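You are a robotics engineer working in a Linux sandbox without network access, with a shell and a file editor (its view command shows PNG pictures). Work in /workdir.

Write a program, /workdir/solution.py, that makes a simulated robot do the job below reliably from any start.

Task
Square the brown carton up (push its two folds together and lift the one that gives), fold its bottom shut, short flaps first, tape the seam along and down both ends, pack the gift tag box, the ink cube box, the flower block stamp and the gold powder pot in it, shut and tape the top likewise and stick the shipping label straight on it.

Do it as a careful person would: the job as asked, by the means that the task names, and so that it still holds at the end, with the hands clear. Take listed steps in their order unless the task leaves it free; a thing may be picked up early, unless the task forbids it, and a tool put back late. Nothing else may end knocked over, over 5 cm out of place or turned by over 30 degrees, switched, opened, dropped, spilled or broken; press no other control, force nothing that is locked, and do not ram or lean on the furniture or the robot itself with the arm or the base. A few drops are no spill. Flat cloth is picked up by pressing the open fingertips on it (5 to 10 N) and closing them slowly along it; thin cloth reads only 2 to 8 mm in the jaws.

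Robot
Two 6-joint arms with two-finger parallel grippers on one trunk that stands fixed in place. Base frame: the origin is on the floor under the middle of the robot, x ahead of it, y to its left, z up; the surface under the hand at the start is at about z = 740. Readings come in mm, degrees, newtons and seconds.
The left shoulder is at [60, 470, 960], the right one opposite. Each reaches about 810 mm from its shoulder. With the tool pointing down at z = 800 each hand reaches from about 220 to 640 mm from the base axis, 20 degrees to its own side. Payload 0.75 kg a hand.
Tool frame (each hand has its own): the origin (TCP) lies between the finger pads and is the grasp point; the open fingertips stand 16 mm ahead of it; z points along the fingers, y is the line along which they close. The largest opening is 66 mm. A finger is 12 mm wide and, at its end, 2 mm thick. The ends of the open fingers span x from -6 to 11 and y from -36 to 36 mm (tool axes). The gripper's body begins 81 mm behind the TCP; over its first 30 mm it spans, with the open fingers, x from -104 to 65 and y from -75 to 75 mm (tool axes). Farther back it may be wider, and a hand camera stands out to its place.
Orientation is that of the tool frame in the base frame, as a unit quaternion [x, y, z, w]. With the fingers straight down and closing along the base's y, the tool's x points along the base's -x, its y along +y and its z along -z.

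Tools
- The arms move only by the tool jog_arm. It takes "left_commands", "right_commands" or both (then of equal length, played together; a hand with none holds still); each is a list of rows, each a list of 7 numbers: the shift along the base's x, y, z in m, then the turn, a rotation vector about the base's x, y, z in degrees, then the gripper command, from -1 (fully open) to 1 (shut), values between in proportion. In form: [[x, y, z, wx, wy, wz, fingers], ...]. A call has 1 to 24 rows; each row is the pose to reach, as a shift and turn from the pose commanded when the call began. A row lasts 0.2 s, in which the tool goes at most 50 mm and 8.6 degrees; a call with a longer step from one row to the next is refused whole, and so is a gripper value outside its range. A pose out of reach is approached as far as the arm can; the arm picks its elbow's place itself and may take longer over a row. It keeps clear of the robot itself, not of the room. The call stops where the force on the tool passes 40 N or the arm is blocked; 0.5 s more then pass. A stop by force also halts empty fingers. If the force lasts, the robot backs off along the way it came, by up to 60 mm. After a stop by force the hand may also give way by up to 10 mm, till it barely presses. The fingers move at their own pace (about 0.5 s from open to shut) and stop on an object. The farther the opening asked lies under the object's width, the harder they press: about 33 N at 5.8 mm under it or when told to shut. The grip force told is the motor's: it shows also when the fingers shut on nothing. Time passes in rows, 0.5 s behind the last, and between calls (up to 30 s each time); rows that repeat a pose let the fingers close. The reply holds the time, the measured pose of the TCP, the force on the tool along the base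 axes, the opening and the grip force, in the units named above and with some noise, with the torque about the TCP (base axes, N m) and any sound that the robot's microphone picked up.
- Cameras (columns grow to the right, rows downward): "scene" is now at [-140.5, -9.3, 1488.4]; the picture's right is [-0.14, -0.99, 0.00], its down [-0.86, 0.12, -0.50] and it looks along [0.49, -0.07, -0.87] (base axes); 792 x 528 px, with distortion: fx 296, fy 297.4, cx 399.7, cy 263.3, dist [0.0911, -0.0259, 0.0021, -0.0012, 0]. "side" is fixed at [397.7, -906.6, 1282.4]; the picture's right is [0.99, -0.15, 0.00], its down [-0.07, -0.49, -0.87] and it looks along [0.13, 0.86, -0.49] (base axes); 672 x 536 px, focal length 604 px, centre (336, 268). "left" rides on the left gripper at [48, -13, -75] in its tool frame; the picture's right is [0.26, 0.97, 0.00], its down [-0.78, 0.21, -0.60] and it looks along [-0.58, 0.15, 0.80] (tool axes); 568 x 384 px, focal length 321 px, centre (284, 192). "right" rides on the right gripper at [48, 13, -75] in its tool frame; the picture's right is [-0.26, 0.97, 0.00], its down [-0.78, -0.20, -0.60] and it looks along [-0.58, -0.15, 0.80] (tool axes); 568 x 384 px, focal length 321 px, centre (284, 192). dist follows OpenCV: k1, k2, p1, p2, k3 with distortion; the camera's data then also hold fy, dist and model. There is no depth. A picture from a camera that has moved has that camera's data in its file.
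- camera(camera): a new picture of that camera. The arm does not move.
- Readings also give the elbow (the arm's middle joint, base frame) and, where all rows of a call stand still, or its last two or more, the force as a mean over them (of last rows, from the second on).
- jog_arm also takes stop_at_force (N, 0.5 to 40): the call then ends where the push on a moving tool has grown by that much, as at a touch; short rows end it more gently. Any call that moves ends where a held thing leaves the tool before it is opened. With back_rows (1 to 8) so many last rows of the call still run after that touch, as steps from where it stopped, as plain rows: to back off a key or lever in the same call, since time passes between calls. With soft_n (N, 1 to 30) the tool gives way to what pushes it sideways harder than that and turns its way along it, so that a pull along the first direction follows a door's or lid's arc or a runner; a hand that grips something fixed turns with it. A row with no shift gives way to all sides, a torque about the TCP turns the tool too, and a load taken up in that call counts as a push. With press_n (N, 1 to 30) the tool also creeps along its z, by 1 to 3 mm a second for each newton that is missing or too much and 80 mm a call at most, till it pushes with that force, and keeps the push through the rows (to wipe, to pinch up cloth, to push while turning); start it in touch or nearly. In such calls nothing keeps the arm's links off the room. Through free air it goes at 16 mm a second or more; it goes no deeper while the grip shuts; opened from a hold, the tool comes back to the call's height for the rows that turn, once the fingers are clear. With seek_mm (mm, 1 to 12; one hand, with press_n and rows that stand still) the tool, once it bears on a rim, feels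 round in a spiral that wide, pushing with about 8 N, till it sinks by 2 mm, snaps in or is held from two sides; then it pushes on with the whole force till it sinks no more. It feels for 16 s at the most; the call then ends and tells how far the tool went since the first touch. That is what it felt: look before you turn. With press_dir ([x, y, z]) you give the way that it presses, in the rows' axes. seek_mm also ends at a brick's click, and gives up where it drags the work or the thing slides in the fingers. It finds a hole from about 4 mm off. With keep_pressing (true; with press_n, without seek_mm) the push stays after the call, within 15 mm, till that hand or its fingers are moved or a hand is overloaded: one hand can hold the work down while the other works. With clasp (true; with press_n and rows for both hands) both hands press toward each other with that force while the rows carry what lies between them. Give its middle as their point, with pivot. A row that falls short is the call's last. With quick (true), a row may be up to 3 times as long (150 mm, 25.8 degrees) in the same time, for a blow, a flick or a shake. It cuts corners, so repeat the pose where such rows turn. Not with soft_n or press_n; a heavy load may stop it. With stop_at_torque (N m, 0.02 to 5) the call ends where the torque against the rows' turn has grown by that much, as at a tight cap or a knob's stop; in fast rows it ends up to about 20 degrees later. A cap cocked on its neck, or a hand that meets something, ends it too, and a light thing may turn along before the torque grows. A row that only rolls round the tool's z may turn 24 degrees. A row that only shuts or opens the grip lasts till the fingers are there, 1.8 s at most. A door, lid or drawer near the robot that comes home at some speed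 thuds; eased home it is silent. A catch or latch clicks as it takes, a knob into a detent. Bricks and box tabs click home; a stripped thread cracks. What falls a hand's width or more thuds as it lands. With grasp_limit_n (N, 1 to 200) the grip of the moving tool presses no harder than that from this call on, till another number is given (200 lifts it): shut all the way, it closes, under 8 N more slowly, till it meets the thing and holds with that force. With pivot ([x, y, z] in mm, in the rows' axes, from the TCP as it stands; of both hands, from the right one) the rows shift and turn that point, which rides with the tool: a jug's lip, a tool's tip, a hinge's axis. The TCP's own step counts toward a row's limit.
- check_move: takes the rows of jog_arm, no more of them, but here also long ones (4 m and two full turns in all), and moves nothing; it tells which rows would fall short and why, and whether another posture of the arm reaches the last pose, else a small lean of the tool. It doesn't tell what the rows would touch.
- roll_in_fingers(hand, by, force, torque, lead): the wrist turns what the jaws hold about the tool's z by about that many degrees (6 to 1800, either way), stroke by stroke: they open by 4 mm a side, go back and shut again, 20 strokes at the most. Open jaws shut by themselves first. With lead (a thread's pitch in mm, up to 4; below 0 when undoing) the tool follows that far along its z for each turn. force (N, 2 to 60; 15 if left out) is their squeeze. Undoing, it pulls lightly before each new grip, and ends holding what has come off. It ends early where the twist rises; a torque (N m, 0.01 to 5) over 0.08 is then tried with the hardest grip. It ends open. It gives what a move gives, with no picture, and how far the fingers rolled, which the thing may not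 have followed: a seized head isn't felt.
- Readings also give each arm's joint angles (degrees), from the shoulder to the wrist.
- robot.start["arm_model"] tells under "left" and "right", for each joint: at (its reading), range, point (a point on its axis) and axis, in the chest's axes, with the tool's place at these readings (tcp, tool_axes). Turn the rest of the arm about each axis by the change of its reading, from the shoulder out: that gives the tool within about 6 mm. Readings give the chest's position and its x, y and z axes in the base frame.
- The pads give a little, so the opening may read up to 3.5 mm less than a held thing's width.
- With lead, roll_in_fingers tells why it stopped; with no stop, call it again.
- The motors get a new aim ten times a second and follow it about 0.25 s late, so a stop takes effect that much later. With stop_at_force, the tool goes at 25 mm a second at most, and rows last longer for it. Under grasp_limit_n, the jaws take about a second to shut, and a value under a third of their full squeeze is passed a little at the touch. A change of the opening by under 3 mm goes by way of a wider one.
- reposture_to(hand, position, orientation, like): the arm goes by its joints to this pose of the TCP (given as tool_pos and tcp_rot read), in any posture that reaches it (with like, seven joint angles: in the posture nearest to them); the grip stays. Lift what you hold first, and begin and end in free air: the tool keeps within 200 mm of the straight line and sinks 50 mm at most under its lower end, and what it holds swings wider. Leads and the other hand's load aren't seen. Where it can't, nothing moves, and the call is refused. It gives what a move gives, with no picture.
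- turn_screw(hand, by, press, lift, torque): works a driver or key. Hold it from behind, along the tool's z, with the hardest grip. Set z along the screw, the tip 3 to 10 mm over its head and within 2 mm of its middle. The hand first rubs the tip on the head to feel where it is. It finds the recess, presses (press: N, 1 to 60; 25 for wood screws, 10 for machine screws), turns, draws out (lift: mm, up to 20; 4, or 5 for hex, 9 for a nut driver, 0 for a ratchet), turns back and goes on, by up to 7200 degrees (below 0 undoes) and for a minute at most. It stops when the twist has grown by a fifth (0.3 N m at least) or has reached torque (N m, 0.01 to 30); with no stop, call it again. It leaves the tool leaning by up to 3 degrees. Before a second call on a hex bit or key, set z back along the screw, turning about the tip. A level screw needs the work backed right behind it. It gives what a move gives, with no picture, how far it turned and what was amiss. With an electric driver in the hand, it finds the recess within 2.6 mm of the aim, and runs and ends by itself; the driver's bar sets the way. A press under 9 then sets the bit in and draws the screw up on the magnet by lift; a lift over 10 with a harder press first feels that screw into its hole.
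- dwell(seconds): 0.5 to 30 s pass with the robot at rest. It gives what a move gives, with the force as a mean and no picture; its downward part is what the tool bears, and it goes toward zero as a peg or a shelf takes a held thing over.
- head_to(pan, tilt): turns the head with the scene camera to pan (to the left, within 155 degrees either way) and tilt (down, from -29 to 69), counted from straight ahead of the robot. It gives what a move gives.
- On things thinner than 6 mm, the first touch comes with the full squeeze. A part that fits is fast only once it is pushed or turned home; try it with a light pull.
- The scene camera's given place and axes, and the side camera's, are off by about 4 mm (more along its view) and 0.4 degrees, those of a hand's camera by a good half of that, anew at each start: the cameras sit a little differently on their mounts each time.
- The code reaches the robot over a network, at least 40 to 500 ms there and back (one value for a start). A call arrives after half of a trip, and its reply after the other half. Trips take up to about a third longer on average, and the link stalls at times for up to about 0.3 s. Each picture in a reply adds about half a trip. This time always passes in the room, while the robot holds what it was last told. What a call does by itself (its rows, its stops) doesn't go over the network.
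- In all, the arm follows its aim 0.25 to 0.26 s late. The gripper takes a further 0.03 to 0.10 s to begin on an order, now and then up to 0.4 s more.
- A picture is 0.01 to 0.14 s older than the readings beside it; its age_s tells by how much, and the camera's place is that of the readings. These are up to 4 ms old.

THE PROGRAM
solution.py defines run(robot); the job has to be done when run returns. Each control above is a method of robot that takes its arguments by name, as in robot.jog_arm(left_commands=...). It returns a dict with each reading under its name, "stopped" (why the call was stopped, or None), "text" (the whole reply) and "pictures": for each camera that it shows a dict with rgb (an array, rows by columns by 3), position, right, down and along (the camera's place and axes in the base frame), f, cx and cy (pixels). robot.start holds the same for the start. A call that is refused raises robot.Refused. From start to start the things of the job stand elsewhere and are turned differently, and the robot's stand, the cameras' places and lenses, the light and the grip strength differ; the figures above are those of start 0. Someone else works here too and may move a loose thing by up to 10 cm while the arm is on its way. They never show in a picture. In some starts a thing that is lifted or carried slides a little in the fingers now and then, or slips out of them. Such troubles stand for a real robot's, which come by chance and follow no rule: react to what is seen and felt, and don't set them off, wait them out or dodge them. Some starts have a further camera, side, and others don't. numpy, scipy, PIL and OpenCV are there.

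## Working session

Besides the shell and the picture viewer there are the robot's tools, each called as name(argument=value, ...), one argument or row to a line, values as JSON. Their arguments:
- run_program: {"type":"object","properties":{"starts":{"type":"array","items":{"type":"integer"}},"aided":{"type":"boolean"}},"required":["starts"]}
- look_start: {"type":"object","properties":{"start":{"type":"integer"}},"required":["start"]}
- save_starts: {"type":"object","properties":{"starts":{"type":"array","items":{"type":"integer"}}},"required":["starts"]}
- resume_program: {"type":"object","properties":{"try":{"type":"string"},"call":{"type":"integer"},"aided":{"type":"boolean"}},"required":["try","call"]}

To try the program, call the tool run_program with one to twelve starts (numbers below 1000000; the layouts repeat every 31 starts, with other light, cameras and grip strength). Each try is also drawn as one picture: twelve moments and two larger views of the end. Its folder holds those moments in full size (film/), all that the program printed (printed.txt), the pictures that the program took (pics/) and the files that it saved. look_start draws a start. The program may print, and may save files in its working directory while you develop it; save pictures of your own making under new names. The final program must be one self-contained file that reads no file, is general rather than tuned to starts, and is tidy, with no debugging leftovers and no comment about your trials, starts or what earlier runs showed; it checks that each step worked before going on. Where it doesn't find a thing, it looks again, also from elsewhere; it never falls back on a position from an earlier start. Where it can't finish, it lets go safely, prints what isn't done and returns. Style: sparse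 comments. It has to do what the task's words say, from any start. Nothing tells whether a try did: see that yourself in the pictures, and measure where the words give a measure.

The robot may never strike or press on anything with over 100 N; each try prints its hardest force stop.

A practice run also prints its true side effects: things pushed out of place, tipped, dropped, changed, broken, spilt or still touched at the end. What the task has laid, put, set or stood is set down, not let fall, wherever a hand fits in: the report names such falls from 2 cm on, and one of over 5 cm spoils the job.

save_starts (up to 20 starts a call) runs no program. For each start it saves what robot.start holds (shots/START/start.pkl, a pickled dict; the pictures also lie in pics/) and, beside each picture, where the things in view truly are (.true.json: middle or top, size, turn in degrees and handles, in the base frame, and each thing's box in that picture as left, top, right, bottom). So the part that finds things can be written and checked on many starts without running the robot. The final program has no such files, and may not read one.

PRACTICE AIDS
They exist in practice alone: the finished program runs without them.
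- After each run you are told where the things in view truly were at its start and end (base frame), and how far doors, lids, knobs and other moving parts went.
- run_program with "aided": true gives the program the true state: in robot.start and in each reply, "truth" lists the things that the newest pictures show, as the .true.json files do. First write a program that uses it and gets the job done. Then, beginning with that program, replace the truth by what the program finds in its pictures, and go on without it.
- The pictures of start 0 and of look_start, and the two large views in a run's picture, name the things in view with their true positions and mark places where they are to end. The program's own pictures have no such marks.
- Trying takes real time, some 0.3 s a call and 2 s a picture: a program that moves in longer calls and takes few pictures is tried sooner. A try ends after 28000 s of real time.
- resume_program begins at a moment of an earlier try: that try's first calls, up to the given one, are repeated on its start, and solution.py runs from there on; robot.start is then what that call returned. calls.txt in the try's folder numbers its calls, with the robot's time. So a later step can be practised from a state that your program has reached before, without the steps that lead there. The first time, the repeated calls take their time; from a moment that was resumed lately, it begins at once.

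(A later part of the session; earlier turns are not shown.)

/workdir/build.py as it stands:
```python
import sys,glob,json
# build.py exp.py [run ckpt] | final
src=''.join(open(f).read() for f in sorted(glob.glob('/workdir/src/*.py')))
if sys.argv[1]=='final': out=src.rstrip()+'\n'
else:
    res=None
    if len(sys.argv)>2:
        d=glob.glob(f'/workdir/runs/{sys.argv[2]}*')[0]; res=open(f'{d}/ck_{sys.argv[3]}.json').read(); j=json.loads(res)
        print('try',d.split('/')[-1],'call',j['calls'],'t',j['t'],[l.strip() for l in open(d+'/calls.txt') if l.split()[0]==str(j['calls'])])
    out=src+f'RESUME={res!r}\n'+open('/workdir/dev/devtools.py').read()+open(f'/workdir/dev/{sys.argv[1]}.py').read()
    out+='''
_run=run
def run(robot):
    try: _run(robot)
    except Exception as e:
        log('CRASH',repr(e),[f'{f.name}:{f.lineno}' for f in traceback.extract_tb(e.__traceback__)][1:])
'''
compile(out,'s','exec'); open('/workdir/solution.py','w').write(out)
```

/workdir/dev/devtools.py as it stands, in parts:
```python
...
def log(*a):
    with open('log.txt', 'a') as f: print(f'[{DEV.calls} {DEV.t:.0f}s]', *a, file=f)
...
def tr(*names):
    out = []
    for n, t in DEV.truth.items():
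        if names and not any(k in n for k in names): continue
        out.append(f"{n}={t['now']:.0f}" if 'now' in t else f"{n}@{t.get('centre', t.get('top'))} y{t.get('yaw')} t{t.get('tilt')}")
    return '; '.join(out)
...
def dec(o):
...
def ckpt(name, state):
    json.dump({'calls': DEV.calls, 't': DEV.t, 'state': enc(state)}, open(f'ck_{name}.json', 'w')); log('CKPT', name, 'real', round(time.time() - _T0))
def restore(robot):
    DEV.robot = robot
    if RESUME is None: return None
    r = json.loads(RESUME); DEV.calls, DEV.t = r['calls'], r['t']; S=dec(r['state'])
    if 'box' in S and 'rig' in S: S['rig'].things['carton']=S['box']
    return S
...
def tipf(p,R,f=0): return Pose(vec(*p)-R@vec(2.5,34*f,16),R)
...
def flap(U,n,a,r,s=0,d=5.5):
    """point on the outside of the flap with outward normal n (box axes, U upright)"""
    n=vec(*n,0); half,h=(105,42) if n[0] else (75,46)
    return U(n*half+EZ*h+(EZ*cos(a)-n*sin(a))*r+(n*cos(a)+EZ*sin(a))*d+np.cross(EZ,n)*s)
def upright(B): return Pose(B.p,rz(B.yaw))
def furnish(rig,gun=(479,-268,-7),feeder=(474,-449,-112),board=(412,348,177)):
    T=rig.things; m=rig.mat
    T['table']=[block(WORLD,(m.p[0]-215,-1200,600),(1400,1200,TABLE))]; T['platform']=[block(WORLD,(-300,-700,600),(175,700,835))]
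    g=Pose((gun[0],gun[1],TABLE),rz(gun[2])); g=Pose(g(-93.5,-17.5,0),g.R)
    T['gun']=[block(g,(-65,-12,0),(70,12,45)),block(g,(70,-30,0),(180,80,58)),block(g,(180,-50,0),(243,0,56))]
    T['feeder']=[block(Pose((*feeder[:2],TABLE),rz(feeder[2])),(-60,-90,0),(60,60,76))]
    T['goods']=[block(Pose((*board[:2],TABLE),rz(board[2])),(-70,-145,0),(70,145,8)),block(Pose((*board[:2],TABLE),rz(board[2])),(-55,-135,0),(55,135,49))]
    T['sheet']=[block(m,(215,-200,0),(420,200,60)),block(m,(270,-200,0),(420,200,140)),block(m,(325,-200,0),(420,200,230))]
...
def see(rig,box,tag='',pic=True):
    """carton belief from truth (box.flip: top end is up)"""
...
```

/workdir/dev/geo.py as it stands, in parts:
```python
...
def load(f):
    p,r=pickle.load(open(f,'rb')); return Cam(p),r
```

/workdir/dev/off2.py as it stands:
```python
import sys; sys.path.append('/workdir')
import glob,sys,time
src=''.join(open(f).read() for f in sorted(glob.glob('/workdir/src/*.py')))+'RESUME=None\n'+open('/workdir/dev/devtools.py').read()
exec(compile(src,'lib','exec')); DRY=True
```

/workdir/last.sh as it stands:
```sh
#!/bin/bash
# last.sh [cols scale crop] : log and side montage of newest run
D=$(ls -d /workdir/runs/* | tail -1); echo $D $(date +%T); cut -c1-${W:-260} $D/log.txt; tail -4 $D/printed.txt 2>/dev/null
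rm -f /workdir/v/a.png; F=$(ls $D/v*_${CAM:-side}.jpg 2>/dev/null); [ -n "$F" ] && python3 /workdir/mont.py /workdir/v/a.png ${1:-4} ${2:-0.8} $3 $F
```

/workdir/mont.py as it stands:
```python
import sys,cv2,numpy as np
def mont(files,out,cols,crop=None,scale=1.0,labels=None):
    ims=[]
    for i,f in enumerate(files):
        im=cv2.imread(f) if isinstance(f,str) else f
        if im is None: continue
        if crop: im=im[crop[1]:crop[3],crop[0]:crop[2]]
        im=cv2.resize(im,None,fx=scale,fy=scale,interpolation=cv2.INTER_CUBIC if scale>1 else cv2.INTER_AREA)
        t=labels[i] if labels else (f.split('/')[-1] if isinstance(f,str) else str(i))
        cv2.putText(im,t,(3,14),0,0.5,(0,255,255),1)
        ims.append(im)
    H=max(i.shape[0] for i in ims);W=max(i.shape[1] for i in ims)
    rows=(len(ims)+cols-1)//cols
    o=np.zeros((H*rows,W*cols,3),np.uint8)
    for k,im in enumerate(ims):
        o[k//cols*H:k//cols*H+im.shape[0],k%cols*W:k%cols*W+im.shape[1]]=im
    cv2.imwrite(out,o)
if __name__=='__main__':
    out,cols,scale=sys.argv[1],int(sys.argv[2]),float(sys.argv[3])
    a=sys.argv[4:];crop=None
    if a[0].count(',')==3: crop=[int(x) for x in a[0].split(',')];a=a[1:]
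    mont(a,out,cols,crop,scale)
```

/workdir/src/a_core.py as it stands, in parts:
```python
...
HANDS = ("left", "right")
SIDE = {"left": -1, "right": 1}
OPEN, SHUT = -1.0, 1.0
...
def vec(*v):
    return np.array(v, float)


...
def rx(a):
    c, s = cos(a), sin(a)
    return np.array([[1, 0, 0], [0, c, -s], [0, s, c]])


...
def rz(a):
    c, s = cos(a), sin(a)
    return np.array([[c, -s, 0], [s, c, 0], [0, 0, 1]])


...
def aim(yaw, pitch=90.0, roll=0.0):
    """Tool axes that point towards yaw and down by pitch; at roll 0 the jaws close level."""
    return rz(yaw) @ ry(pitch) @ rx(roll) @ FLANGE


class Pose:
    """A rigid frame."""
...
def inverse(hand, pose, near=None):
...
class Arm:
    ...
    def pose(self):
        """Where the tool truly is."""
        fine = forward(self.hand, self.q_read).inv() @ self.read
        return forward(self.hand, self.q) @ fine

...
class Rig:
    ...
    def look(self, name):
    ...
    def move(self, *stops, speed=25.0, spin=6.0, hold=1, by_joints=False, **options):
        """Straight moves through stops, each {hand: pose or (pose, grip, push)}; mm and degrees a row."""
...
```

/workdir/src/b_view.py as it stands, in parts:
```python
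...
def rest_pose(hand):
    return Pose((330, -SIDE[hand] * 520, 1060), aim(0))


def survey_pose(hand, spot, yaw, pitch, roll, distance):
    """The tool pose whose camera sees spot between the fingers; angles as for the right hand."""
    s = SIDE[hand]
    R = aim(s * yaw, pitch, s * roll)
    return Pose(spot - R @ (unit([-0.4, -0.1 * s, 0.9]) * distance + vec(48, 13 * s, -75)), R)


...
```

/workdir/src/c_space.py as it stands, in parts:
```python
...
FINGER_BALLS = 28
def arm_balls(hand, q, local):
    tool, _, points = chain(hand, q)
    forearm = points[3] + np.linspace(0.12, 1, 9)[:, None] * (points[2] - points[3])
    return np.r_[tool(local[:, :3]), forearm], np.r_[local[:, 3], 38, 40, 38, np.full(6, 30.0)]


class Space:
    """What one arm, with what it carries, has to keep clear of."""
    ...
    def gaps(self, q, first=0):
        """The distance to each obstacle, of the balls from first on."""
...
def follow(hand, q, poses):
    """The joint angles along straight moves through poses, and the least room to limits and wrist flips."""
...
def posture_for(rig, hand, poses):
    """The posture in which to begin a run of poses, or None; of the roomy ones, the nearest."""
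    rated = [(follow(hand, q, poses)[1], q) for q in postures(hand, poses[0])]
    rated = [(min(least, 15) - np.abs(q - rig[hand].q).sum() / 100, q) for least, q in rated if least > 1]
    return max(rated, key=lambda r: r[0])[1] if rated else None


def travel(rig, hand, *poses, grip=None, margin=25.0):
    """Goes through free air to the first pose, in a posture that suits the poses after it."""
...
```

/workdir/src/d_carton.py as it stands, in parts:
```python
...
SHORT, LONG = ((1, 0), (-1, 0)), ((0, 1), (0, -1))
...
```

```bash
cd /workdir && for f in f6 f7 f8 f9 f10 f12 f14 f15 f20 f21 f22 f23 f24; do echo "#### $f"; cat dev/$f.py; done
```

```text
#### f6
def run(robot):
    S=restore(robot); rig=S['rig']; F=S['F']
    pin=lambda y,z: F@tipf((28,y,z),aim(85,50,90))
    def cr(a,push,pitch=75,low=0,s=0,y=-85):
        return F@tipf((105+s+147*cos(a)-push,y,3+150*sin(a)-low),aim(180,pitch,90),-1)
    rig.swing('left',pin(-140,60)); rig.swing('right',cr(0,-14)+EZ*90)
    rig.move({'left':(pin(-140,7.5),SHUT),'right':cr(0,-14)},speed=15); rig.settle(*HANDS,within=1)
    rig.go('left',pin(-112,7.5),speed=6)
    rig.go('left',pin(-112,4),push=-EZ*12,speed=4); shot(rig)
    u=-F.R[:,0]*6
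    rig.go('right',cr(0,0),push=u,speed=4); shot(rig)
    for a in (10,20,30,45):
        rig.go('right',cr(a,0),push=u,speed=8); shot(rig,a)
        if DEV.truth['left wall']['now']<4: return
    ckpt('pin',S)
    rig.go('right',cr(25,2),cr(14,-4),cr(14,-20),cr(14,-20)+EZ*80,speed=12); shot(rig)
    rig.go('left',pin(-125,10),pin(-160,60)); shot(rig); rig.look('scene'); log(tr('brown','wall'))
    ckpt('free',S)
#### f7
def run(robot):
    S=restore(robot); rig=S['rig']; F=Pose((487,77,740),rz(-85))
    pin=lambda y,z: F@tipf((55,y,z),aim(80,42,90))
    def cr(a,push=0,pitch=75,low=0,y=-15):
        return F@tipf((105+150*cos(a)-push+3*sin(a),y,-2+150*sin(a)-low),aim(180,pitch,90),-1)
    rig.move({'left':pin(-135,12),'right':cr(14,-12)+EZ*30},{'left':pin(-102,11),'right':cr(14,-12)},speed=15)
    rig.go('left',pin(-102,5),push=-EZ*12,speed=4); shot(rig)
    u=-F.R[:,0]
    rig.go('right',cr(14),push=u*6,speed=4)
    rig.go('right',cr(30),cr(45,0,72),push=u*5,speed=12); shot(rig)
    rig.go('right',cr(60,0,68,4),cr(75,0,64,10),cr(90,0,60,18),push=u*4,speed=12); shot(rig)
    rig.go('right',cr(90,0,60,34),push=u*3-EZ*10,speed=5); shot(rig)
    ckpt('sq',S)
    h=vec(-105,-42,80)
    at=lambda a,r,yaw,d=3: F@tipf(h+vec(r*sin(a)-d*cos(a),-r*cos(a)-d*sin(a),0),aim(yaw,15,0))
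    rig.go('left',pin(-102,20),pin(-170,70)); shot(rig)
    rig.swing('left',at(-60,110,45)+EZ*20); rig.go('left',at(-25,58,45),speed=20); shot(rig)
    ckpt('ready',S)
    for a,y in ((15,45),(45,50),(70,60),(90,68),(105,75)):
        rig.go('left',at(a,58,y),speed=10); shot(rig,a)
    ckpt('in',S)
    rig.go('left',at(105,58,75).ahead(-90),speed=15); shot(rig)
    rig.call('dwell',seconds=5); shot(rig)
#### f8
def run(robot):
    S=restore(robot); rig=S['rig']; F=Pose((488,81,740),rz(-83))
    pin=lambda y,z: F@tipf((55,y,z),aim(80,42,90))
    h=vec(-105,-42,85)
    at=lambda a,r,yaw,p,d=3: F@tipf(h+vec(r*sin(a)-d*cos(a),-r*cos(a)-d*sin(a),0),aim(yaw,p,0))
    rig.go('left',pin(-102,20),pin(-170,70),pin(-190,120)+vec(0,150,60))
    P=[at(-25,58,25,25),at(15,58,30,22),at(45,58,40,18),at(70,58,50,15),at(90,58,60,15),at(108,58,72,15)]
    up=P[0]+vec(-40,50,120)
    rig.swing('left',up,best('left',up,*P)); rig.go('left',P[0],speed=20); shot2(rig)
    ckpt('ready',S)
    for p in P[1:]:
        rig.go('left',p,speed=10); shot2(rig)
    ckpt('in',S)
    rig.go('left',P[-1].ahead(-90),speed=15); shot2(rig)
    rig.call('dwell',seconds=5); shot2(rig)
#### f9
def run(robot):
    S=restore(robot); rig=S['rig']; F=Pose((488,81,740),rz(-83))
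    h=vec(-105,-42,85)
    at=lambda a,r,yaw,p,d=3: F@tipf(h+vec(r*sin(a)-d*cos(a),-r*cos(a)-d*sin(a),0),aim(yaw,p,0))
    rig.go('left',at(118,58,78,12),speed=10); shot2(rig)
    R=rig['right'].target
    rig.go('right',R+EZ*14,speed=4); shot2(rig)
    rig.go('right',R+F.R@vec(20,0,25),R+F.R@vec(60,0,80),speed=8); shot2(rig)
    rig.go('left',at(118,58,78,12).ahead(-25),speed=5); shot2(rig)
    rig.go('left',at(118,58,78,12).ahead(-110),speed=15); shot2(rig)
    rig.call('dwell',seconds=20); shot2(rig)
    ckpt('lock',S)
#### f10
def run(robot):
    S=restore(robot); rig=S['rig']
    rig.go('right',rig['right'].target+vec(0,-100,40)); rig.swing('right',rest_pose('right'))
    B=shot2(rig); B=Pose((*B.p[:2],818.5),rz(B.yaw)@rx(90))
    B1=Pose((470,20,861),rz(-90))
    opts=[]
    for s in (1,-1):
        G=Pose((-5,76.7,108),frame((sin(45),0,-cos(45)),(0,s,0)))
        path=[B+EZ*25]+[Pose(B.p+(B1.p-B.p)*t+EZ*z,B.towards(B1,t).R) for t,z in ((.25,55),(.5,62),(.75,48),(1,22))]+[B1+EZ*2]
        P=[(B@G).ahead(-70),B@G]+[b@G for b in path]; q=best('left',*P); opts.append((np.abs(q-rig['left'].q).sum(),G,P,q))
    _,G,P,q=min(opts,key=lambda o:o[0])
    rig.go('left',rig['left'].target+vec(-20,30,70),grip=OPEN); rig.swing('left',P[0],q); rig.go('left',P[1],speed=15); rig.jaws('left',SHUT); shot2(rig)
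    rig['left'].load=(0.1,vec(0,0,80))
    rig.go('left',P[2]); shot2(rig)
    rig.go('left',*P[3:5],speed=20); shot2(rig)
    rig.go('left',*P[5:7],speed=20); shot2(rig)
    rig.go('left',P[7],speed=6); shot2(rig); rig['left'].load=None
    rig.jaws('left',OPEN); shot2(rig)
    rig.go('left',P[7].ahead(-50),P[7].ahead(-50)+vec(-40,120,20)); shot2(rig)
    ckpt('up',S)
#### f12
def run(robot):
    S=restore(robot); rig=S['rig']; L=rig['left']
    U=upright(truebox() if DEV.truth else shot2(rig)); G=U.inv()@L.target
    U=Pose((440,60,861),rz(-90)); rig.go('left',L.target+EZ*8,U@G+EZ*8,U@G,speed=12); U=upright(shot2(rig))
    sh=lambda a,r,p=30: tipf(flap(U,(1,0),a,r,0,8),aim(80,p,0))
    P=[sh(-20,60),sh(20,60),sh(50,55),sh(80,48),sh(102,44)]
    rig.swing('right',P[0]+vec(0,-30,60),best('right',*P)); rig.go('right',P[0],grip=SHUT); rig.go('right',*P[1:],speed=12); shot2(rig)
    rig.jaws('left',OPEN)
    A=lambda x,z: tipf(U(x,0,z),aim(0,90,0))
    rig.go('left',L.target.ahead(-45)); rig.go('left',L.target+vec(-30,40,40)); rig.swing('left',A(-30,140),best('left',A(-30,140),A(0,40))); U=upright(shot2(rig))
    ckpt('b',S)
    rig.go('left',A(-28,100)); rig.settle('left',within=1); rig.go('left',A(-22,75),A(-10,50),A(0,44),A(0,39),speed=8); shot2(rig)
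    rig.go('right',sh(60,48),sh(60,48).ahead(-90),speed=15); U=upright(shot2(rig))
    ckpt('c',S)
    lo=lambda a,r,p=25,y=35: tipf(flap(U,(0,-1),a,r,20,7),aim(y,p,0))
    P=[lo(-20,68),lo(0,68),lo(20,62),lo(45,54)]
    rig.go('right',lo(-40,110)+vec(0,-80,0),P[0],by_joints=True); rig.go('right',P[1],speed=10); shot2(rig)
    rig.go('right',P[2],speed=8); shot2(rig)
    rig.go('right',P[3],speed=8); shot2(rig)
    ckpt('d',S)
    rig.go('left',A(0,150),speed=15); shot2(rig)
    rig.go('left',A(-120,200)); rig.go('right',lo(70,50,30),lo(97,45,35),speed=8); shot2(rig)
    ckpt('e',S)
#### f14
def edge_grip(box,n,end,angle,p=20,r=52,deep=12):
    F=box.flap(n,angle); inward=-end*box.pose.R[:,0]
    z=inward*cos(p)-F.R[:,0]*sin(p); y=np.cross(z,-F.R[:,0]*cos(p)-inward*sin(p))
    return Pose(F(r,0,CARD/2)-inward*(102-deep),frame(z,y))
def run(robot):
    S=restore(robot); rig=S['rig']; L=rig['left']; R=rig['right']; furnish(rig)
    box=S['box']=rig.things['carton']=Carton(Pose((441.2,61.5,861),rz(-91))); box.flaps[(1,0),1]=box.flaps[(-1,0),1]=95
    U=box.pose; A=lambda x,z,p=90: tipf(U(x,0,z),aim(-1,90,0)).turned(rx(90-p),U(x,0,z))
    rig.go('left',A(1,36),speed=5); see(rig,box,pic=False)
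    B=lambda a: edge_grip(box,(0,1),1,a); U=box.pose
    travel(rig,'right',B(0).ahead(-45),B(0),B(40),B(80),grip=opening(40)); rig.go('right',B(0),speed=12); rig.jaws('right',SHUT); see(rig,box); box.pose=U
    rig.go('right',B(15),B(30),B(42),speed=8,push=-EZ*3); see(rig,box); box.pose=U
    ckpt('d',S)
    rig.go('left',A(0,100),A(-20,135,100),A(-90,150,130),speed=15); see(rig,box); box.pose=U
    rig.go('right',B(55),B(70),B(85),speed=8,push=-EZ*4); see(rig,box); V=box.pose
    C=lambda a: edge_grip(box,(0,-1),-1,a)
    travel(rig,'left',C(0).ahead(-45),C(0),C(40),C(80),grip=opening(40)); rig.go('left',C(0),speed=12); rig.jaws('left',SHUT); see(rig,box); box.pose=V
    rig.go('left',*[C(a) for a in (15,30,45,60,75,85)],speed=8,push=-EZ*3); see(rig,box); box.pose=V
    ckpt('e',S)
    rig.move(*[{'left':C(a),'right':B(a)} for a in (70,58,48)],speed=8); see(rig,box); box.pose=V
    rig.move({h:(None,opening(16)) for h in HANDS},hold=3); rig.move({'left':C(48).ahead(-70),'right':B(48).ahead(-70)},speed=10); see(rig,box)
    ckpt('f',S)
#### f15
def edge_grip(box,n,end,angle,p=20,r=52,deep=12):
    F=box.flap(n,angle); inward=-end*box.pose.R[:,0]
    z=inward*cos(p)-F.R[:,0]*sin(p); y=np.cross(z,-F.R[:,0]*cos(p)-inward*sin(p))
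    return Pose(F(r,0,CARD/2)-inward*(102-deep),frame(z,y))
def run(robot):
    S=restore(robot); rig=S['rig']; L=rig['left']; R=rig['right']; furnish(rig)
    box=S['box']=rig.things['carton']; U=box.pose; B=lambda a: edge_grip(box,(0,1),1,a)
    rig.go('left',L.target+vec(-8,0,35),speed=12); see(rig,box); box.pose=U
    travel(rig,'left',edge_grip(box,(0,-1),-1,0).ahead(-60)); see(rig,box); box.pose=U
    rig.go('right',B(55),B(70),B(85),speed=8,push=-EZ*4); see(rig,box); V=box.pose
    C=lambda a: edge_grip(box,(0,-1),-1,a)
    travel(rig,'left',C(0).ahead(-45),C(0),C(40),C(80),grip=opening(40)); rig.go('left',C(0),speed=12); rig.jaws('left',SHUT); see(rig,box); box.pose=V
    rig.go('left',*[C(a) for a in (15,30,45,60,75,85)],speed=8,push=-EZ*3); see(rig,box); box.pose=V
    ckpt('e',S)
    rig.move(*[{'left':C(a),'right':B(a)} for a in (70,58,48)],speed=8); see(rig,box); box.pose=V
    rig.move({h:(None,opening(16)) for h in HANDS},hold=3); rig.move({'left':C(48).ahead(-70),'right':B(48).ahead(-70)},speed=10); see(rig,box)
    ckpt('f',S)
#### f20
def run(robot):
    S=restore(robot); rig=S['rig']; L=rig['left']; R=rig['right']; furnish(rig)
    box=S['box']; B=lambda a: edge_grip(box,(0,1),1,a); C=lambda a: edge_grip(box,(0,-1),-1,a)
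    rig.move(*[{'left':C(a),'right':B(a)} for a in (70,58,46)],speed=8)
    rig.jaws('right',opening(16)); rig.go('right',B(46).ahead(-70),speed=10); box.flaps[(0,1),1]=box.flaps[(0,-1),1]=42
    G=Pose((479,-268,769),rz(-7)); G=Pose(G(-93.5,-17.5,0),G.R); P=G@Pose((57,0,-1),ry(-45)@aim(180,90))
    travel(rig,'right',P.ahead(-60),P,grip=opening(44))
    G,hold=takegun(rig,S,57,-1,45); R.contact=hold.inv()(ROLLER_)
    rig.go('right',P+EZ*110,speed=15)
    U1=Pose((430,-120,861),rz(-35)); T=lambda s,z,e: gunpose(U1(s,0,49.5+z),U1.yaw,e)@hold
    travel(rig,'right',T(175,30,82),T(121,-50,82),T(121,0,80),T(108,12,72),T(40,12,60),T(-108,12,40)); see(rig,box)
    U0=upright(box.pose); g=U0.inv()@L.target
    rig.go('left',*[U0.towards(U1,t)@g+EZ*5 for t in np.linspace(0,1,6)],U1@g,speed=12); box.pose=U1; see(rig,box)
    rig.jaws('left',opening(16)); rig.go('left',L.target.ahead(-70),speed=10); see(rig,box)
    U=upright(box.pose); H=lambda z,s=-45,p=45: U@tipf((s,0,z),aim(0,p,0))
    travel(rig,'left',H(125),H(50),grip=OPEN); rig.settle('left',within=1)
    rig.go('left',H(80),push=-EZ*5,speed=10); rig.go('left',H(53),push=-EZ*20,speed=8); see(rig,box)
    U=upright(box.pose); T=lambda s,z,e: gunpose(U(s,0,49.5+z),U.yaw,e)@hold; u=U.R[:,0]
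    rig.go('right',T(145,-50,82)); rig.settle('right'); gunerr(rig,hold,'far')
    ckpt('gun',S)
    rig.go('right',T(122,-50,82),speed=6); gunerr(rig,hold,'touch')
    rig.go('right',T(120,-50,82),push=-u*6,speed=6); gunerr(rig,hold,'press')
    rig.go('right',T(120,-5,82),push=-u*6,speed=6); gunerr(rig,hold,'up')
    rig.go('right',T(116,8,80),push=-u*4-EZ*4,speed=4); rig.go('right',T(105,12,76),push=-u*2-EZ*8,speed=4); gunerr(rig,hold,'over')
    rig.go('right',T(40,12,65),push=-u*2-EZ*8,speed=6); gunerr(rig,hold,'top'); rig.look('scene')
    ckpt('half',S)
#### f21
def run(robot):
    S=restore(robot); rig=S['rig']; L=rig['left']; R=rig['right']; box=S['box']; hold=S['hold']
    U=upright(box.pose); T=lambda s,z,e: gunpose(U(s,0,49.5+z),U.yaw,e)@hold; u=U.R[:,0]
    rig.go('right',T(125,-60,82),speed=8); roll(rig,hold,U,'near')
    for f in (4,8,12,16):
        rig.go('right',T(120,-60,82),push=-u*f,speed=6); roll(rig,hold,U,f)
    rig.go('right',T(120,-40,82),push=-u*16,speed=5); roll(rig,hold,U,'up')
    rig.go('right',T(120,-10,82),push=-u*16,speed=5); roll(rig,hold,U,'up')
    ckpt('wall',S)
#### f22
def run(robot):
    S=restore(robot); rig=S['rig']; L=rig['left']; R=rig['right']; box=S['box']; hold=S['hold']
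    U=upright(box.pose); T=lambda s,z,e: gunpose(U(s,0,49.5+z),U.yaw,e)@hold; u=U.R[:,0]
    step=lambda s,z,e,fs,fz: {'right':(T(s,z,e),None,u*fs+EZ*fz)}
    rig.move(step(116,3,82,-13,0),step(110,10,82,-9,-4),speed=4); roll(rig,hold,U,'edge')
    rig.move(step(95,12,80,-4,-8),speed=4); roll(rig,hold,U,'over')
    rig.move(step(-5,12,75,-4,-8),speed=7); roll(rig,hold,U,'mid')
    rig.go('left',L.target+EZ*40,speed=10); roll(rig,hold,U,'lifted')
    H=lambda z: U@tipf((0,58,z),aim(-58,33,0))
    travel(rig,'left',H(85).ahead(-20),H(50),grip=SHUT,margin=15); rig.go('left',H(70)); rig.go('left',H(51),push=-EZ*18,speed=6); roll(rig,hold,U,'held'); rig.look('left')
    ckpt('mid',S)
    rig.move(step(-90,12,55,-4,-8),speed=7); roll(rig,hold,U,'end')
    rig.move(step(-105,12,45,-2,-7),step(-114,7,38,0,-6),speed=4); roll(rig,hold,U,'edge')
    rig.move(step(-119,-4,33,6,-3),step(-120,-20,30,10,-2),speed=4); roll(rig,hold,U,'down')
    rig.move(step(-120,-50,30,10,-2),speed=5); roll(rig,hold,U,'down')
    ckpt('low',S)
    for e in (45,60):
        rig.move(step(-120,-50,e,10,-2),spin=3); roll(rig,hold,U,e)
    rig.move(step(-150,-50,60,0,0),speed=5); roll(rig,hold,U,'off')
    ckpt('off',S)
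#### f23
def run(robot):
    S=restore(robot); rig=S['rig']; L=rig['left']; R=rig['right']; box=S['box']; hold=S['hold']
    U=upright(box.pose); T=lambda s,z,e: gunpose(U(s,0,49.5+z),U.yaw,e)@hold; u=U.R[:,0]
    rig.go('right',T(-155,40,60)); rig.go('left',L.target+EZ*50)
    travel(rig,'right',gunpose((480,-340,900),-20,60)@hold); 
    travel(rig,'left',survey_pose('left',U(-108,0,20),50,35,0,220),grip=OPEN); rig.look('left'); see(rig,box)
    ckpt('seen',S)
    U=upright(box.pose); D=lambda y,z: U@tipf((0,y,z),aim(-35,40,0))
    travel(rig,'left',D(-45,80),D(-45,50),D(30,50),grip=SHUT); rig.go('left',D(-45,51),push=-EZ*8,speed=8); see(rig,box)
    rig.go('left',D(-5,51),push=-EZ*8+U.R[:,1]*3,speed=8); see(rig,box); rig.go('left',L.target+EZ*30)
    U=upright(box.pose); H=lambda y,z: U@tipf((-5,y,z),aim(-27,48,0))
    rig.go('left',H(-108,62),H(-108,29),speed=12); see(rig,box)
    rig.go('left',H(-50,29),speed=10); see(rig,box); rig.go('left',H(30,29),speed=12); see(rig,box)
    rig.go('left',H(10,29),H(10,100)); see(rig,box)
    ckpt('back',S)
#### f24
def run(robot):
    S=restore(robot); rig=S['rig']; L=rig['left']; R=rig['right']; box=S['box']; hold=S['hold']
    U=upright(box.pose); H=lambda y,z: U@tipf((5,y,z),aim(-28,45,0))
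    travel(rig,'left',H(-104,61),H(-104,31),H(-5,31),grip=SHUT,margin=12); rig.go("left",H(-104,31),H(-5,31),speed=10); rig.go('left',H(-25,31),H(-25,90)); see(rig,box)
    if DRY: box.pose=U+U.R[:,1]*80
    G=Pose((479,-268,769),rz(-7)); G=Pose(G(-93.5,-17.5,0),G.R); P=G@hold
    travel(rig,'right',P+EZ*80,P); rig.go('right',P+EZ*15); rig.settle('right'); rig.go('right',P-EZ*2,speed=4); R.load=None; rig.go('right',P); gunerr(rig,hold,'down')
    rig.jaws('right',opening(44)); R.cargo=None; R.contact=TIP; rig.go('right',P.ahead(-70)); furnish(rig); see(rig,box); log(gun())
    ckpt('home',S)
    U=upright(box.pose); D=vec(108.5,-78.5,0); da=heading(D)
    def hands(B,tilt,gap):
        out={}
        for h in HANDS:
            s=SIDE[h]; d=-s*unit([1,-1,0]); out[h]=B@tipf(s*D+d*(33-gap)-EZ*16,aim(heading(d),tilt,180))
        return out
    def stop(B,tilt,f): 
        P=hands(B,tilt,0); return {h:(P[h],None,-B.R@unit(D)*SIDE[h]*f) for h in HANDS}
    A=U(0,0,-16); A1=vec(430,10,925); A2=vec(430,30,805.5)
    at=lambda p,yaw,phi: Pose(p,rz(yaw)@rx(phi)@rz(-da))@Pose((0,0,16),np.eye(3))
    y0=U.yaw+da
    for way in (1,-1):
        path=[(at(A,y0,0),30),(at(A+EZ*30,y0,0),25),(at(A1,-75,0),15)]+[(at(A1,-75,way*p),15*cos(p)) for p in range(15,181,15)]+[(at(A2+EZ*25,-68,way*180),-28),(at(A2,-68,way*180),-32)]
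        qs=[posture_for(rig,h,[hands(U,30,55)[h]]+[hands(B,t,0)[h] for B,t in path]) for h in HANDS]; log(way,qs)
        if all(q is not None for q in qs): break
    for h in HANDS:
        travel(rig,h,hands(U,30,55)[h],*[hands(B,t,0)[h] for B,t in path],grip=OPEN)
    rig.move(hands(U,30,12),speed=10); rig.settle(*HANDS); rig.move(stop(*path[0],11),speed=4); see(rig,box)
    ckpt('clasp',S)
    rig.move(*[stop(*p,11) for p in path[1:3]],speed=12); see(rig,box)
    rig.move(*[stop(*p,11) for p in path[3:9]],speed=12); see(rig,box)
    rig.move(*[stop(*p,11) for p in path[9:15]],speed=12); see(rig,box)
    rig.move(*[stop(*p,11) for p in path[15:]],speed=8); see(rig,box)
    rig.move(hands(path[-1][0],-32,55),speed=8); box.flip=ry(180); see(rig,box)
    ckpt('flipped',S)
```

View /workdir/start0/pics/000_scene.png

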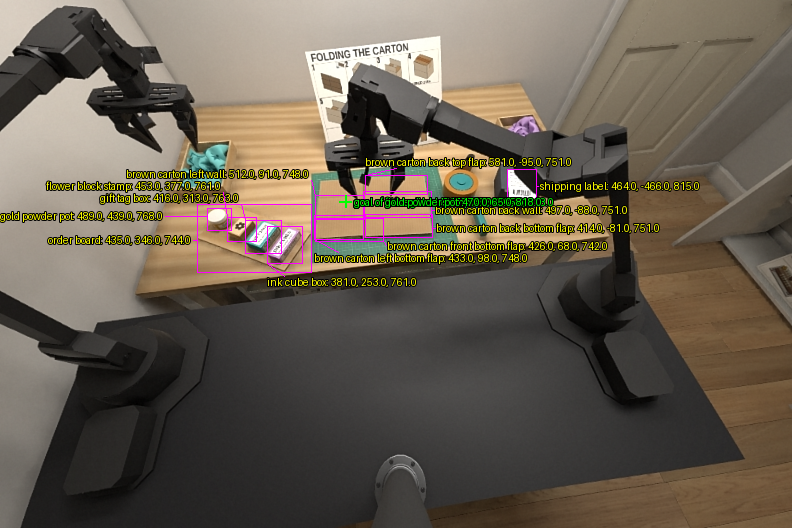

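```bash
cd /workdir && cat > dev/f25.py <<'EOF'
def run(robot):
    S=restore(robot); rig=S['rig']; L=rig['left']; R=rig['right']; box=S['box']; furnish(rig)
    box.flip=rx(180); box.pose=Pose(box.pose.p,box.pose.R@rz(180))
    for k in box.flaps: box.flaps[k]=0 if k[1]>0 else 90
    see(rig,box,pic=False)
    for pair in (((-1,0),(1,0)),((0,1),(0,-1))):
        U=box.pose=upright(box.pose)
        def at(h,a,r,d):
            n=pair[h=='right']; return tipf(box.flap(n,a)(r,0,-d),U.R@aim(90+90*SIDE[h],62,0))
        path=[(0,105,30),(0,52,30 if pair[0][0] else 22),(-30,55,7),(-60,52,4),(-85,50,3),(-105,48,3)]
        for h in HANDS: travel(rig,h,*[at(h,*p) for p in path],grip=SHUT,margin=15)
        rig.move(*[{h:at(h,*p) for h in HANDS} for p in path[1:]],speed=10); see(rig,box); box.pose=U
        rig.move(*[{h:at(h,*p) for h in HANDS} for p in [(-70,60,4),(-40,75,10),(-25,115,10)]],speed=15)
        for n in pair: box.flaps[n,1]=-55
        see(rig,box)
    travel(rig,'right',rest_pose('right')); travel(rig,'left',survey_pose('left',vec(412,330,760),0,90,0,300),grip=OPEN); rig.look('left'); see(rig,box)
    log(tr('tag','ink','stamp','pot'))
    ckpt('spread',S)
EOF
python3 build.py f25 051 flipped; python3 dev/dry.py; ls runs | tail -3; python3 - <<'EOF'
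import json,glob
j=json.load(open(glob.glob('/workdir/shots/1/**/*scene*.true.json',recursive=True)[0]))
for t in (j['things'] if isinstance(j,dict) and 'things' in j else j): print(t)
EOF
```

```text
try 051_start1 call 317 t 498.3 ['317 499.1 s camera']
CRASH Failed('the left arm does not reach [466.  26. 954.]') ['run:1070', 'travel:829']
dry ok 0.2 s
049_start1
050_start1
051_start1
{'name': 'brown carton', 'centre': [486.0, 75.0, 742.0], 'size': [210.0, 91.0, 4.0], 'yaw': -84.0, 'tilt': 0, 'foot_top_z': [740.0, 743.0]}
{'name': 'gift tag box', 'centre': [414.0, 386.0, 763.0], 'size': [84.0, 52.0, 30.0], 'yaw': 177.0, 'tilt': 0, 'foot_top_z': [748.0, 778.0], 'box': [213, 228, 245, 261]}
{'name': 'brown carton inside', 'top': [446.0, 71.0, 818.0], 'size': [198.0, 138.0], 'yaw': -84.0}
{'name': 'ink cube box', 'centre': [417.0, 456.0, 761.0], 'size': [104.0, 38.0, 26.0], 'yaw': 177.0, 'tilt': 0, 'foot_top_z': [748.0, 774.0], 'box': [186, 227, 217, 265]}
{'name': 'flower block stamp', 'centre': [410.0, 312.0, 761.0], 'size': [62.0, 42.0, 27.0], 'yaw': 177.0, 'tilt': 0, 'foot_top_z': [748.0, 775.0], 'box': [247, 231, 269, 256]}
{'name': 'gold powder pot', 'centre': [407.0, 240.0, 768.0], 'size': [48.0, 48.0, 41.0], 'yaw': 177.0, 'tilt': 0, 'foot_top_z': [748.0, 789.0], 'box': [274, 230, 296, 252]}
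{'name': 'shipping label', 'centre': [450.0, -440.0, 815.0], 'size': [76.0, 114.0, 0.0], 'yaw': -112.0, 'tilt': 0, 'foot_top_z': [814.0, 816.0], 'box': [515, 182, 546, 218]}
{'name': 'brown carton back bottom flap', 'centre': [417.0, -82.0, 751.0], 'handles': [[390.0, -119.0, 751.0]], 'moves': 'turns', 'axis': [0.1, -1.0, 0.0], 'pivot': [455.0, -79.0, 751.0], 'now': 0.0, 'shut_open': [90.0, 0.0], 'box': [367, 218, 441, 250]}
{'name': 'brown carton right bottom flap', 'centre': [424.0, -112.0, 744.0], 'handles': [[392.0, -91.0, 744.0]], 'moves': 'turns', 'axis': [-0.1, 0.99, -0.03], 'pivot': [462.0, -108.0, 744.0], 'now': -0.0, 'shut_open': [90.0, 0.0]}
{'name': 'brown carton front bottom flap', 'centre': [402.0, 67.0, 742.0], 'handles': [[369.0, 98.0, 742.0]], 'moves': 'turns', 'axis': [-0.1, 1.0, 0.0], 'pivot': [440.0, 71.0, 742.0], 'now': 0.0, 'shut_open': [90.0, 0.0], 'box': [315, 230, 390, 261]}
{'name': 'brown carton left bottom flap', 'centre': [403.0, 97.0, 748.0], 'handles': [[376.0, 70.0, 749.0]], 'moves': 'turns', 'axis': [0.1, -0.99, 0.03], 'pivot': [441.0, 101.0, 748.0], 'now': 0.0, 'shut_open': [90.0, 0.0], 'box': [314, 227, 368, 259]}
{'name': 'brown carton back wall', 'centre': [500.0, -74.0, 751.0], 'moves': 'turns', 'axis': [-1.0, -0.1, 0.0], 'pivot': [511.0, -179.0, 749.0], 'now': 178.0, 'shut_open': [90.0, 0.0], 'box': [360, 194, 436, 229]}
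{'name': 'brown carton right wall', 'centre': [503.0, -104.0, 744.0], 'moves': 'turns', 'axis': [-1.0, -0.1, 0.0], 'pivot': [496.0, -30.0, 743.0], 'now': 2.0, 'shut_open': [90.0, 0.0]}
{'name': 'brown carton left wall', 'centre': [483.0, 105.0, 748.0], 'moves': 'turns', 'axis': [-1.0, -0.1, 0.0], 'pivot': [490.0, 30.0, 749.0], 'now': 2.0, 'shut_open': [90.0, 0.0], 'box': [310, 205, 365, 237]}
{'name': 'brown carton back top flap', 'centre': [584.0, -66.0, 751.0], 'handles': [[613.0, -63.0, 751.0]], 'moves': 'turns', 'axis': [-0.1, 1.0, 0.0], 'pivot': [546.0, -70.0, 751.0], 'now': 0.0, 'shut_open': [90.0, 0.0], 'box': [359, 177, 427, 205]}
{'name': 'order board', 'centre': [412.0, 348.0, 744.0], 'size': [140.0, 290.0, 8.0], 'yaw': 177.0, 'tilt': 0, 'foot_top_z': [740.0, 748.0], 'box': [182, 224, 304, 273]}
```

```bash
cd /workdir && python3 - <<'EOF'
s=open('dev/f25.py').read()
s=s.replace("U.R@aim(90+90*SIDE[h],62,0))","aim(*({'left':(-85,60),'right':(70,60)} if pair[0][0] else {'left':(-55,50),'right':(80,60)})[h]))")
open('dev/f25.py','w').write(s)
EOF
python3 build.py f25 051 flipped; python3 dev/dry.py
```

```text
try 051_start1 call 317 t 498.3 ['317 499.1 s camera']
  run:1070 r:other arm 2
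  run:1071 l:carton -17; l:other arm -1; r:carton -6; r:other arm -1
  run:1072 l:carton -8; r:carton 5

CKPT spread
dry ok 0.4 s
```

```bash
cd /workdir && cat > dev/k5.py <<'EOF'
exec(open('/workdir/dev/off2.py').read())
S=dec(json.load(open(glob.glob('/workdir/runs/051*/ck_flipped.json')[0]))['state']); rig=S['rig']; box=S['box']; furnish(rig); rig.things['carton']=box
U=box.pose=Pose((425,35,787),rz(-104))
for k in box.flaps: box.flaps[k]=90 if k[1]<0 else (-58 if k[0][0] else 0)
path=[(0,105,22),(0,52,22),(-30,55,7),(-60,52,4),(-85,50,3),(-105,48,3)]
import itertools
for h in HANDS:
  for n in LONG:
    out=[]
    for az,p,off in itertools.product(range(30,111,10),(40,50,60,70,80),(0,15,30)):
        P=[tipf(box.flap(n,a)(r,0,-d)+U.R[:,0]*SIDE[h]*off*min(1,0.3-a/90),aim(az*SIDE[h],p)) for a,r,d in path]
        q=posture_for(rig,h,P)
        if q is None: continue
        g=99
        for (a,_,_),pp in zip(path,P):
            box.flaps[n,1]=a; q=inverse(h,pp,q); g=min(g,Space(rig,h,other=False,width=0).gaps(q,FINGER_BALLS).min())
        box.flaps[n,1]=0
        out.append((round(g),az,p,off))
    print(h,n,sorted(out)[::-1][:8])
EOF
python3 dev/k5.py
```

```text
left (0, 1) [(65, 50, 70, 30), (65, 50, 70, 15), (63, 60, 70, 30), (63, 60, 70, 15), (63, 40, 70, 30), (63, 40, 70, 15), (61, 30, 70, 30), (61, 30, 70, 15)]
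left (0, -1) [(71, 30, 80, 30), (71, 30, 80, 15), (71, 30, 80, 0), (70, 40, 80, 30), (70, 40, 80, 15), (70, 40, 80, 0), (68, 50, 80, 30), (68, 50, 80, 15)]
right (0, 1) [(63, 30, 70, 30), (63, 30, 70, 15), (61, 40, 70, 15), (60, 60, 70, 15), (60, 50, 70, 15), (60, 40, 70, 30), (55, 70, 70, 30), (55, 50, 70, 30)]
right (0, -1) [(69, 100, 80, 30), (66, 30, 80, 30), (66, 30, 80, 15), (66, 30, 80, 0), (64, 90, 80, 30), (64, 90, 80, 15), (64, 40, 80, 30), (64, 40, 80, 15)]
```

```bash
cd /workdir && cat >> dev/k5.py <<'EOF'
print()
C={}
for h in HANDS:
  for n in LONG:
    C[h,n]=[]
    for az,p,off in itertools.product(range(20,121,10),(45,55,65,75),(15,)):
        P=[tipf(box.flap(n,a)(r,0,-d)+U.R[:,0]*SIDE[h]*off*min(1,0.3-a/90),aim(az*SIDE[h],p)) for a,r,d in path]
        q=posture_for(rig,h,P)
        if q is None or follow(h,q,P)[1]<12: continue
        g=99; B=[]
        for (a,_,_),pp in zip(path,P):
            box.flaps[n,1]=a; q=inverse(h,pp,q); sp=Space(rig,h,other=False,width=0); g=min(g,sp.gaps(q,FINGER_BALLS).min()); B.append(arm_balls(h,q,sp.local))
        box.flaps[n,1]=0
        if g>8: C[h,n].append((round(g),az,p,B))
for n,m in (LONG,LONG[::-1]):
    out=[]
    for a in C['left',n]:
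        for b in C['right',m]:
            g=min((cdist(x[0],y[0])-x[1][:,None]-y[1]).min() for x,y in zip(a[3],b[3]))
            out.append((min(round(g),a[0],b[0]),a[1:3],b[1:3]))
    print(n,sorted(out)[::-1][:6])
EOF
python3 dev/k5.py | tail -2
```

```text
(0, 1) [(38, (70, 55), (40, 55)), (38, (70, 55), (30, 55)), (36, (70, 55), (20, 55)), (33, (70, 55), (50, 55)), (32, (80, 55), (90, 55)), (32, (80, 55), (50, 55))]
(0, -1) [(39, (70, 55), (60, 65)), (39, (40, 55), (60, 65)), (38, (30, 55), (60, 65)), (38, (20, 55), (60, 65)), (36, (70, 55), (40, 55)), (36, (70, 45), (60, 65))]
```

```bash
cd /workdir && sed -i "s/{'left':(-55,50),'right':(80,60)}/{'left':(-70,55),'right':(45,55)}/" dev/f25.py && python3 build.py f25 051 flipped; python3 dev/dry.py
```

```text
try 051_start1 call 317 t 498.3 ['317 499.1 s camera']
  run:1071 l:carton -11; r:carton 9
  run:1072 l:carton 0

CKPT spread
dry ok 0.4 s
```

resume_program(
  try="051_start1",
  call=317,
  aided=true,
)

```text
start 1: the program ran to its end; ended at 548 s after 24 calls; force stops 0; side effects: none; picture: runs/052_start1/film.png
truly, at the start (base frame, mm): brown carton middle [486.0, 75.0, 742.0], turned -84.0 degrees; gift tag box middle [414.0, 386.0, 763.0], turned 177.0 degrees; brown carton inside top [446.0, 71.0, 818.0], turned -84.0 degrees; ink cube box middle [417.0, 456.0, 761.0], turned 177.0 degrees; flower block stamp middle [410.0, 312.0, 761.0], turned 177.0 degrees; gold powder pot middle [407.0, 240.0, 768.0], turned 177.0 degrees; shipping label middle [450.0, -440.0, 815.0], turned -112.0 degrees; brown carton back bottom flap middle [417.0, -82.0, 751.0], turned to 0.0 degrees (shut 90.0, open 0.0); brown carton right bottom flap middle [424.0, -112.0,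 744.0], turned to -0.0 degrees (shut 90.0, open 0.0); brown carton front bottom flap middle [402.0, 67.0, 742.0], turned to 0.0 degrees (shut 90.0, open 0.0); brown carton left bottom flap middle [403.0, 97.0, 748.0], turned to 0.0 degrees (shut 90.0, open 0.0); brown carton back wall middle [500.0, -74.0, 751.0], turned to 178.0 degrees (shut 90.0, open 0.0); brown carton right wall middle [503.0, -104.0, 744.0], turned to 2.0 degrees (shut 90.0, open 0.0); brown carton left wall middle [483.0, 105.0, 748.0], turned to 2.0 degrees (shut 90.0, open 0.0); brown carton back top flap middle [584.0, -66.0, 751.0], turned to 0.0 degrees (shut 90.0, open 0.0); order board middle [412.0, 348.0, 744.0], turned 177.0 degrees
truly, at the end (base frame, mm): brown carton middle [550.0, -9.0, 787.0], turned -107.0 degrees; gift tag box middle [414.0, 386.0, 763.0], turned 177.0 degrees; ink cube box middle [417.0, 456.0, 761.0], turned 177.0 degrees; flower block stamp middle [410.0, 312.0, 761.0], turned 177.0 degrees; gold powder pot middle [407.0, 240.0, 768.0], turned 177.0 degrees; shipping label middle [450.0, -440.0, 815.0], turned -112.0 degrees; order board middle [412.0, 348.0, 744.0], turned 177.0 degrees; brown carton left top flap middle [515.0, 143.0, 852.0], turned to -54.0 degrees (shut 90.0, open 0.0); brown carton back top flap middle [384.0, 36.0, 867.0], turned to -28.1 degrees (shut 90.0, open 0.0); brown carton left wall middle [507.0, 113.0, 787.0], turned to 87.4 degrees (shut 90.0, open 0.0); label feeder middle [474.0, -449.0, 777.0], turned -112.0 degrees; brown carton back wall middle [401.0, 31.0, 787.0], turned to 92.6 degrees (shut 90.0, open 0.0); brown carton left bottom flap middle [498.0, 76.0, 745.0], turned to 89.8 degrees (shut 90.0, open 0.0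); brown carton back bottom flap middle [438.0, 19.0, 742.0], turned to 90.0 degrees (shut 90.0, open 0.0); brown carton front top flap middle [551.0, -9.0, 871.0], turned to -1.5 degrees (shut 90.0, open 0.0); brown carton front bottom flap middle [514.0, 3.0, 742.0], turned to 90.1 degrees (shut 90.0, open 0.0)
truly, parts that move: brown carton back bottom flap turns from 90 (shut) to 0 (open) degrees: 0 at the start, 0 to 90.3 on the way, 90 at the end; brown carton right bottom flap turns from 90 (shut) to 0 (open) degrees: -0 at the start, -0 to 90 on the way, 89.8 at the end; brown carton front bottom flap turns from 90 (shut) to 0 (open) degrees: 0 at the start, 0 to 90.3 on the way, 90.1 at the end; brown carton left bottom flap turns from 90 (shut) to 0 (open) degrees: 0 at the start, 0 to 90 on the way, 89.8 at the end; brown carton back wall turns from 90 (shut) to 0 (open) degrees: 178 at the start, 92.6 to 178 on the way, 92.6 at the end; brown carton right wall turns from 90 (shut) to 0 (open) degrees: 2 at the start, 2 to 87.4 on the way, 87.4 at the end; brown carton left wall turns from 90 (shut) to 0 (open) degrees: 2 at the start, 2 to 87.4 on the way, 87.4 at the end; brown carton back top flap turns from 90 (shut) to 0 (open) degrees: 0 at the start, -28.1 to 0.5 on the way, -28.1 at the end
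```

```bash
cd /workdir && W=400 ./last.sh 3 1.2 150,150,520,420
```

```text
/workdir/runs/052_start1 20:04:33
[318 498s]  th87 B[90 90 ? ?] T[0 -0 0 0 box [420.9  31.7 787.2] y-104 [0.0, 0.0, 1.0] | le[-0.7 -1.7  2.4] F[ 4 -4 -6] re[ 0.5 -0.   0.1] F[-5 -1  2]
[325 518s]  th87 B[90 90 ? 90] T[-102 -103 0 0 box [419.8  30.1 787.3] y-104 [0.0, 0.0, 1.0] | le[-0.3 -2.4  3.9] F[ 3 -2  7] re[ 2.3 -1.   3.8] F[2 0 6]
[328 522s]  th87 B[90 90 ? 90] T[-54 -54 0 0 box [419.5  29.3 787.2] y-104 [0.0, 0.0, 1.0] | le[ 0.8 -0.3  2.7] F[ 0  0 -5] re[ 1.9  0.2 -0.5] F[ 0  1 -6]
[333 533s]  th87 B[90 90 90 ?] T[-54 ? -2 -28 box [472.4  12.2 788.5] y-106 [0.01, -0.0, 1.0] | le[ 5.7 -2.2 18.6] F[ 8 -7 14] re[-0.1 -0.6 -0.7] F[-1  0  3]
[336 537s]  th87 B[90 ? 90 ?] T[-54 -54 -2 -28 box [476.   11.3 787.1] y-106 [-0.01, -0.0, 1.0] | le[2.3 0.  5.6] F[-1  1 -5] re[ 0.9  1.4 -0.5] F[ 1  2 -5]
[341 547s]  th87 B[90 ? 90 90] T[-54 ? -2 -28 box [476.4  11.2 787.3] y-106 [0.0, 0.0, 1.0] | le[ 0.5  0.4 -1.2] F[ 6 -4  0] re[-1.5 -0.6 -1.2] F[6 0 1]
[341 547s] gift tag box@[414.0, 386.0, 763.0] y177.0 t0; ink cube box@[417.0, 456.0, 761.0] y177.0 t0; flower block stamp@[410.0, 312.0, 761.0] y177.0 t0; gold powder pot@[407.0, 240.0, 768.0] y177.0 t0
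[341 547s] CKPT spread real 267
```

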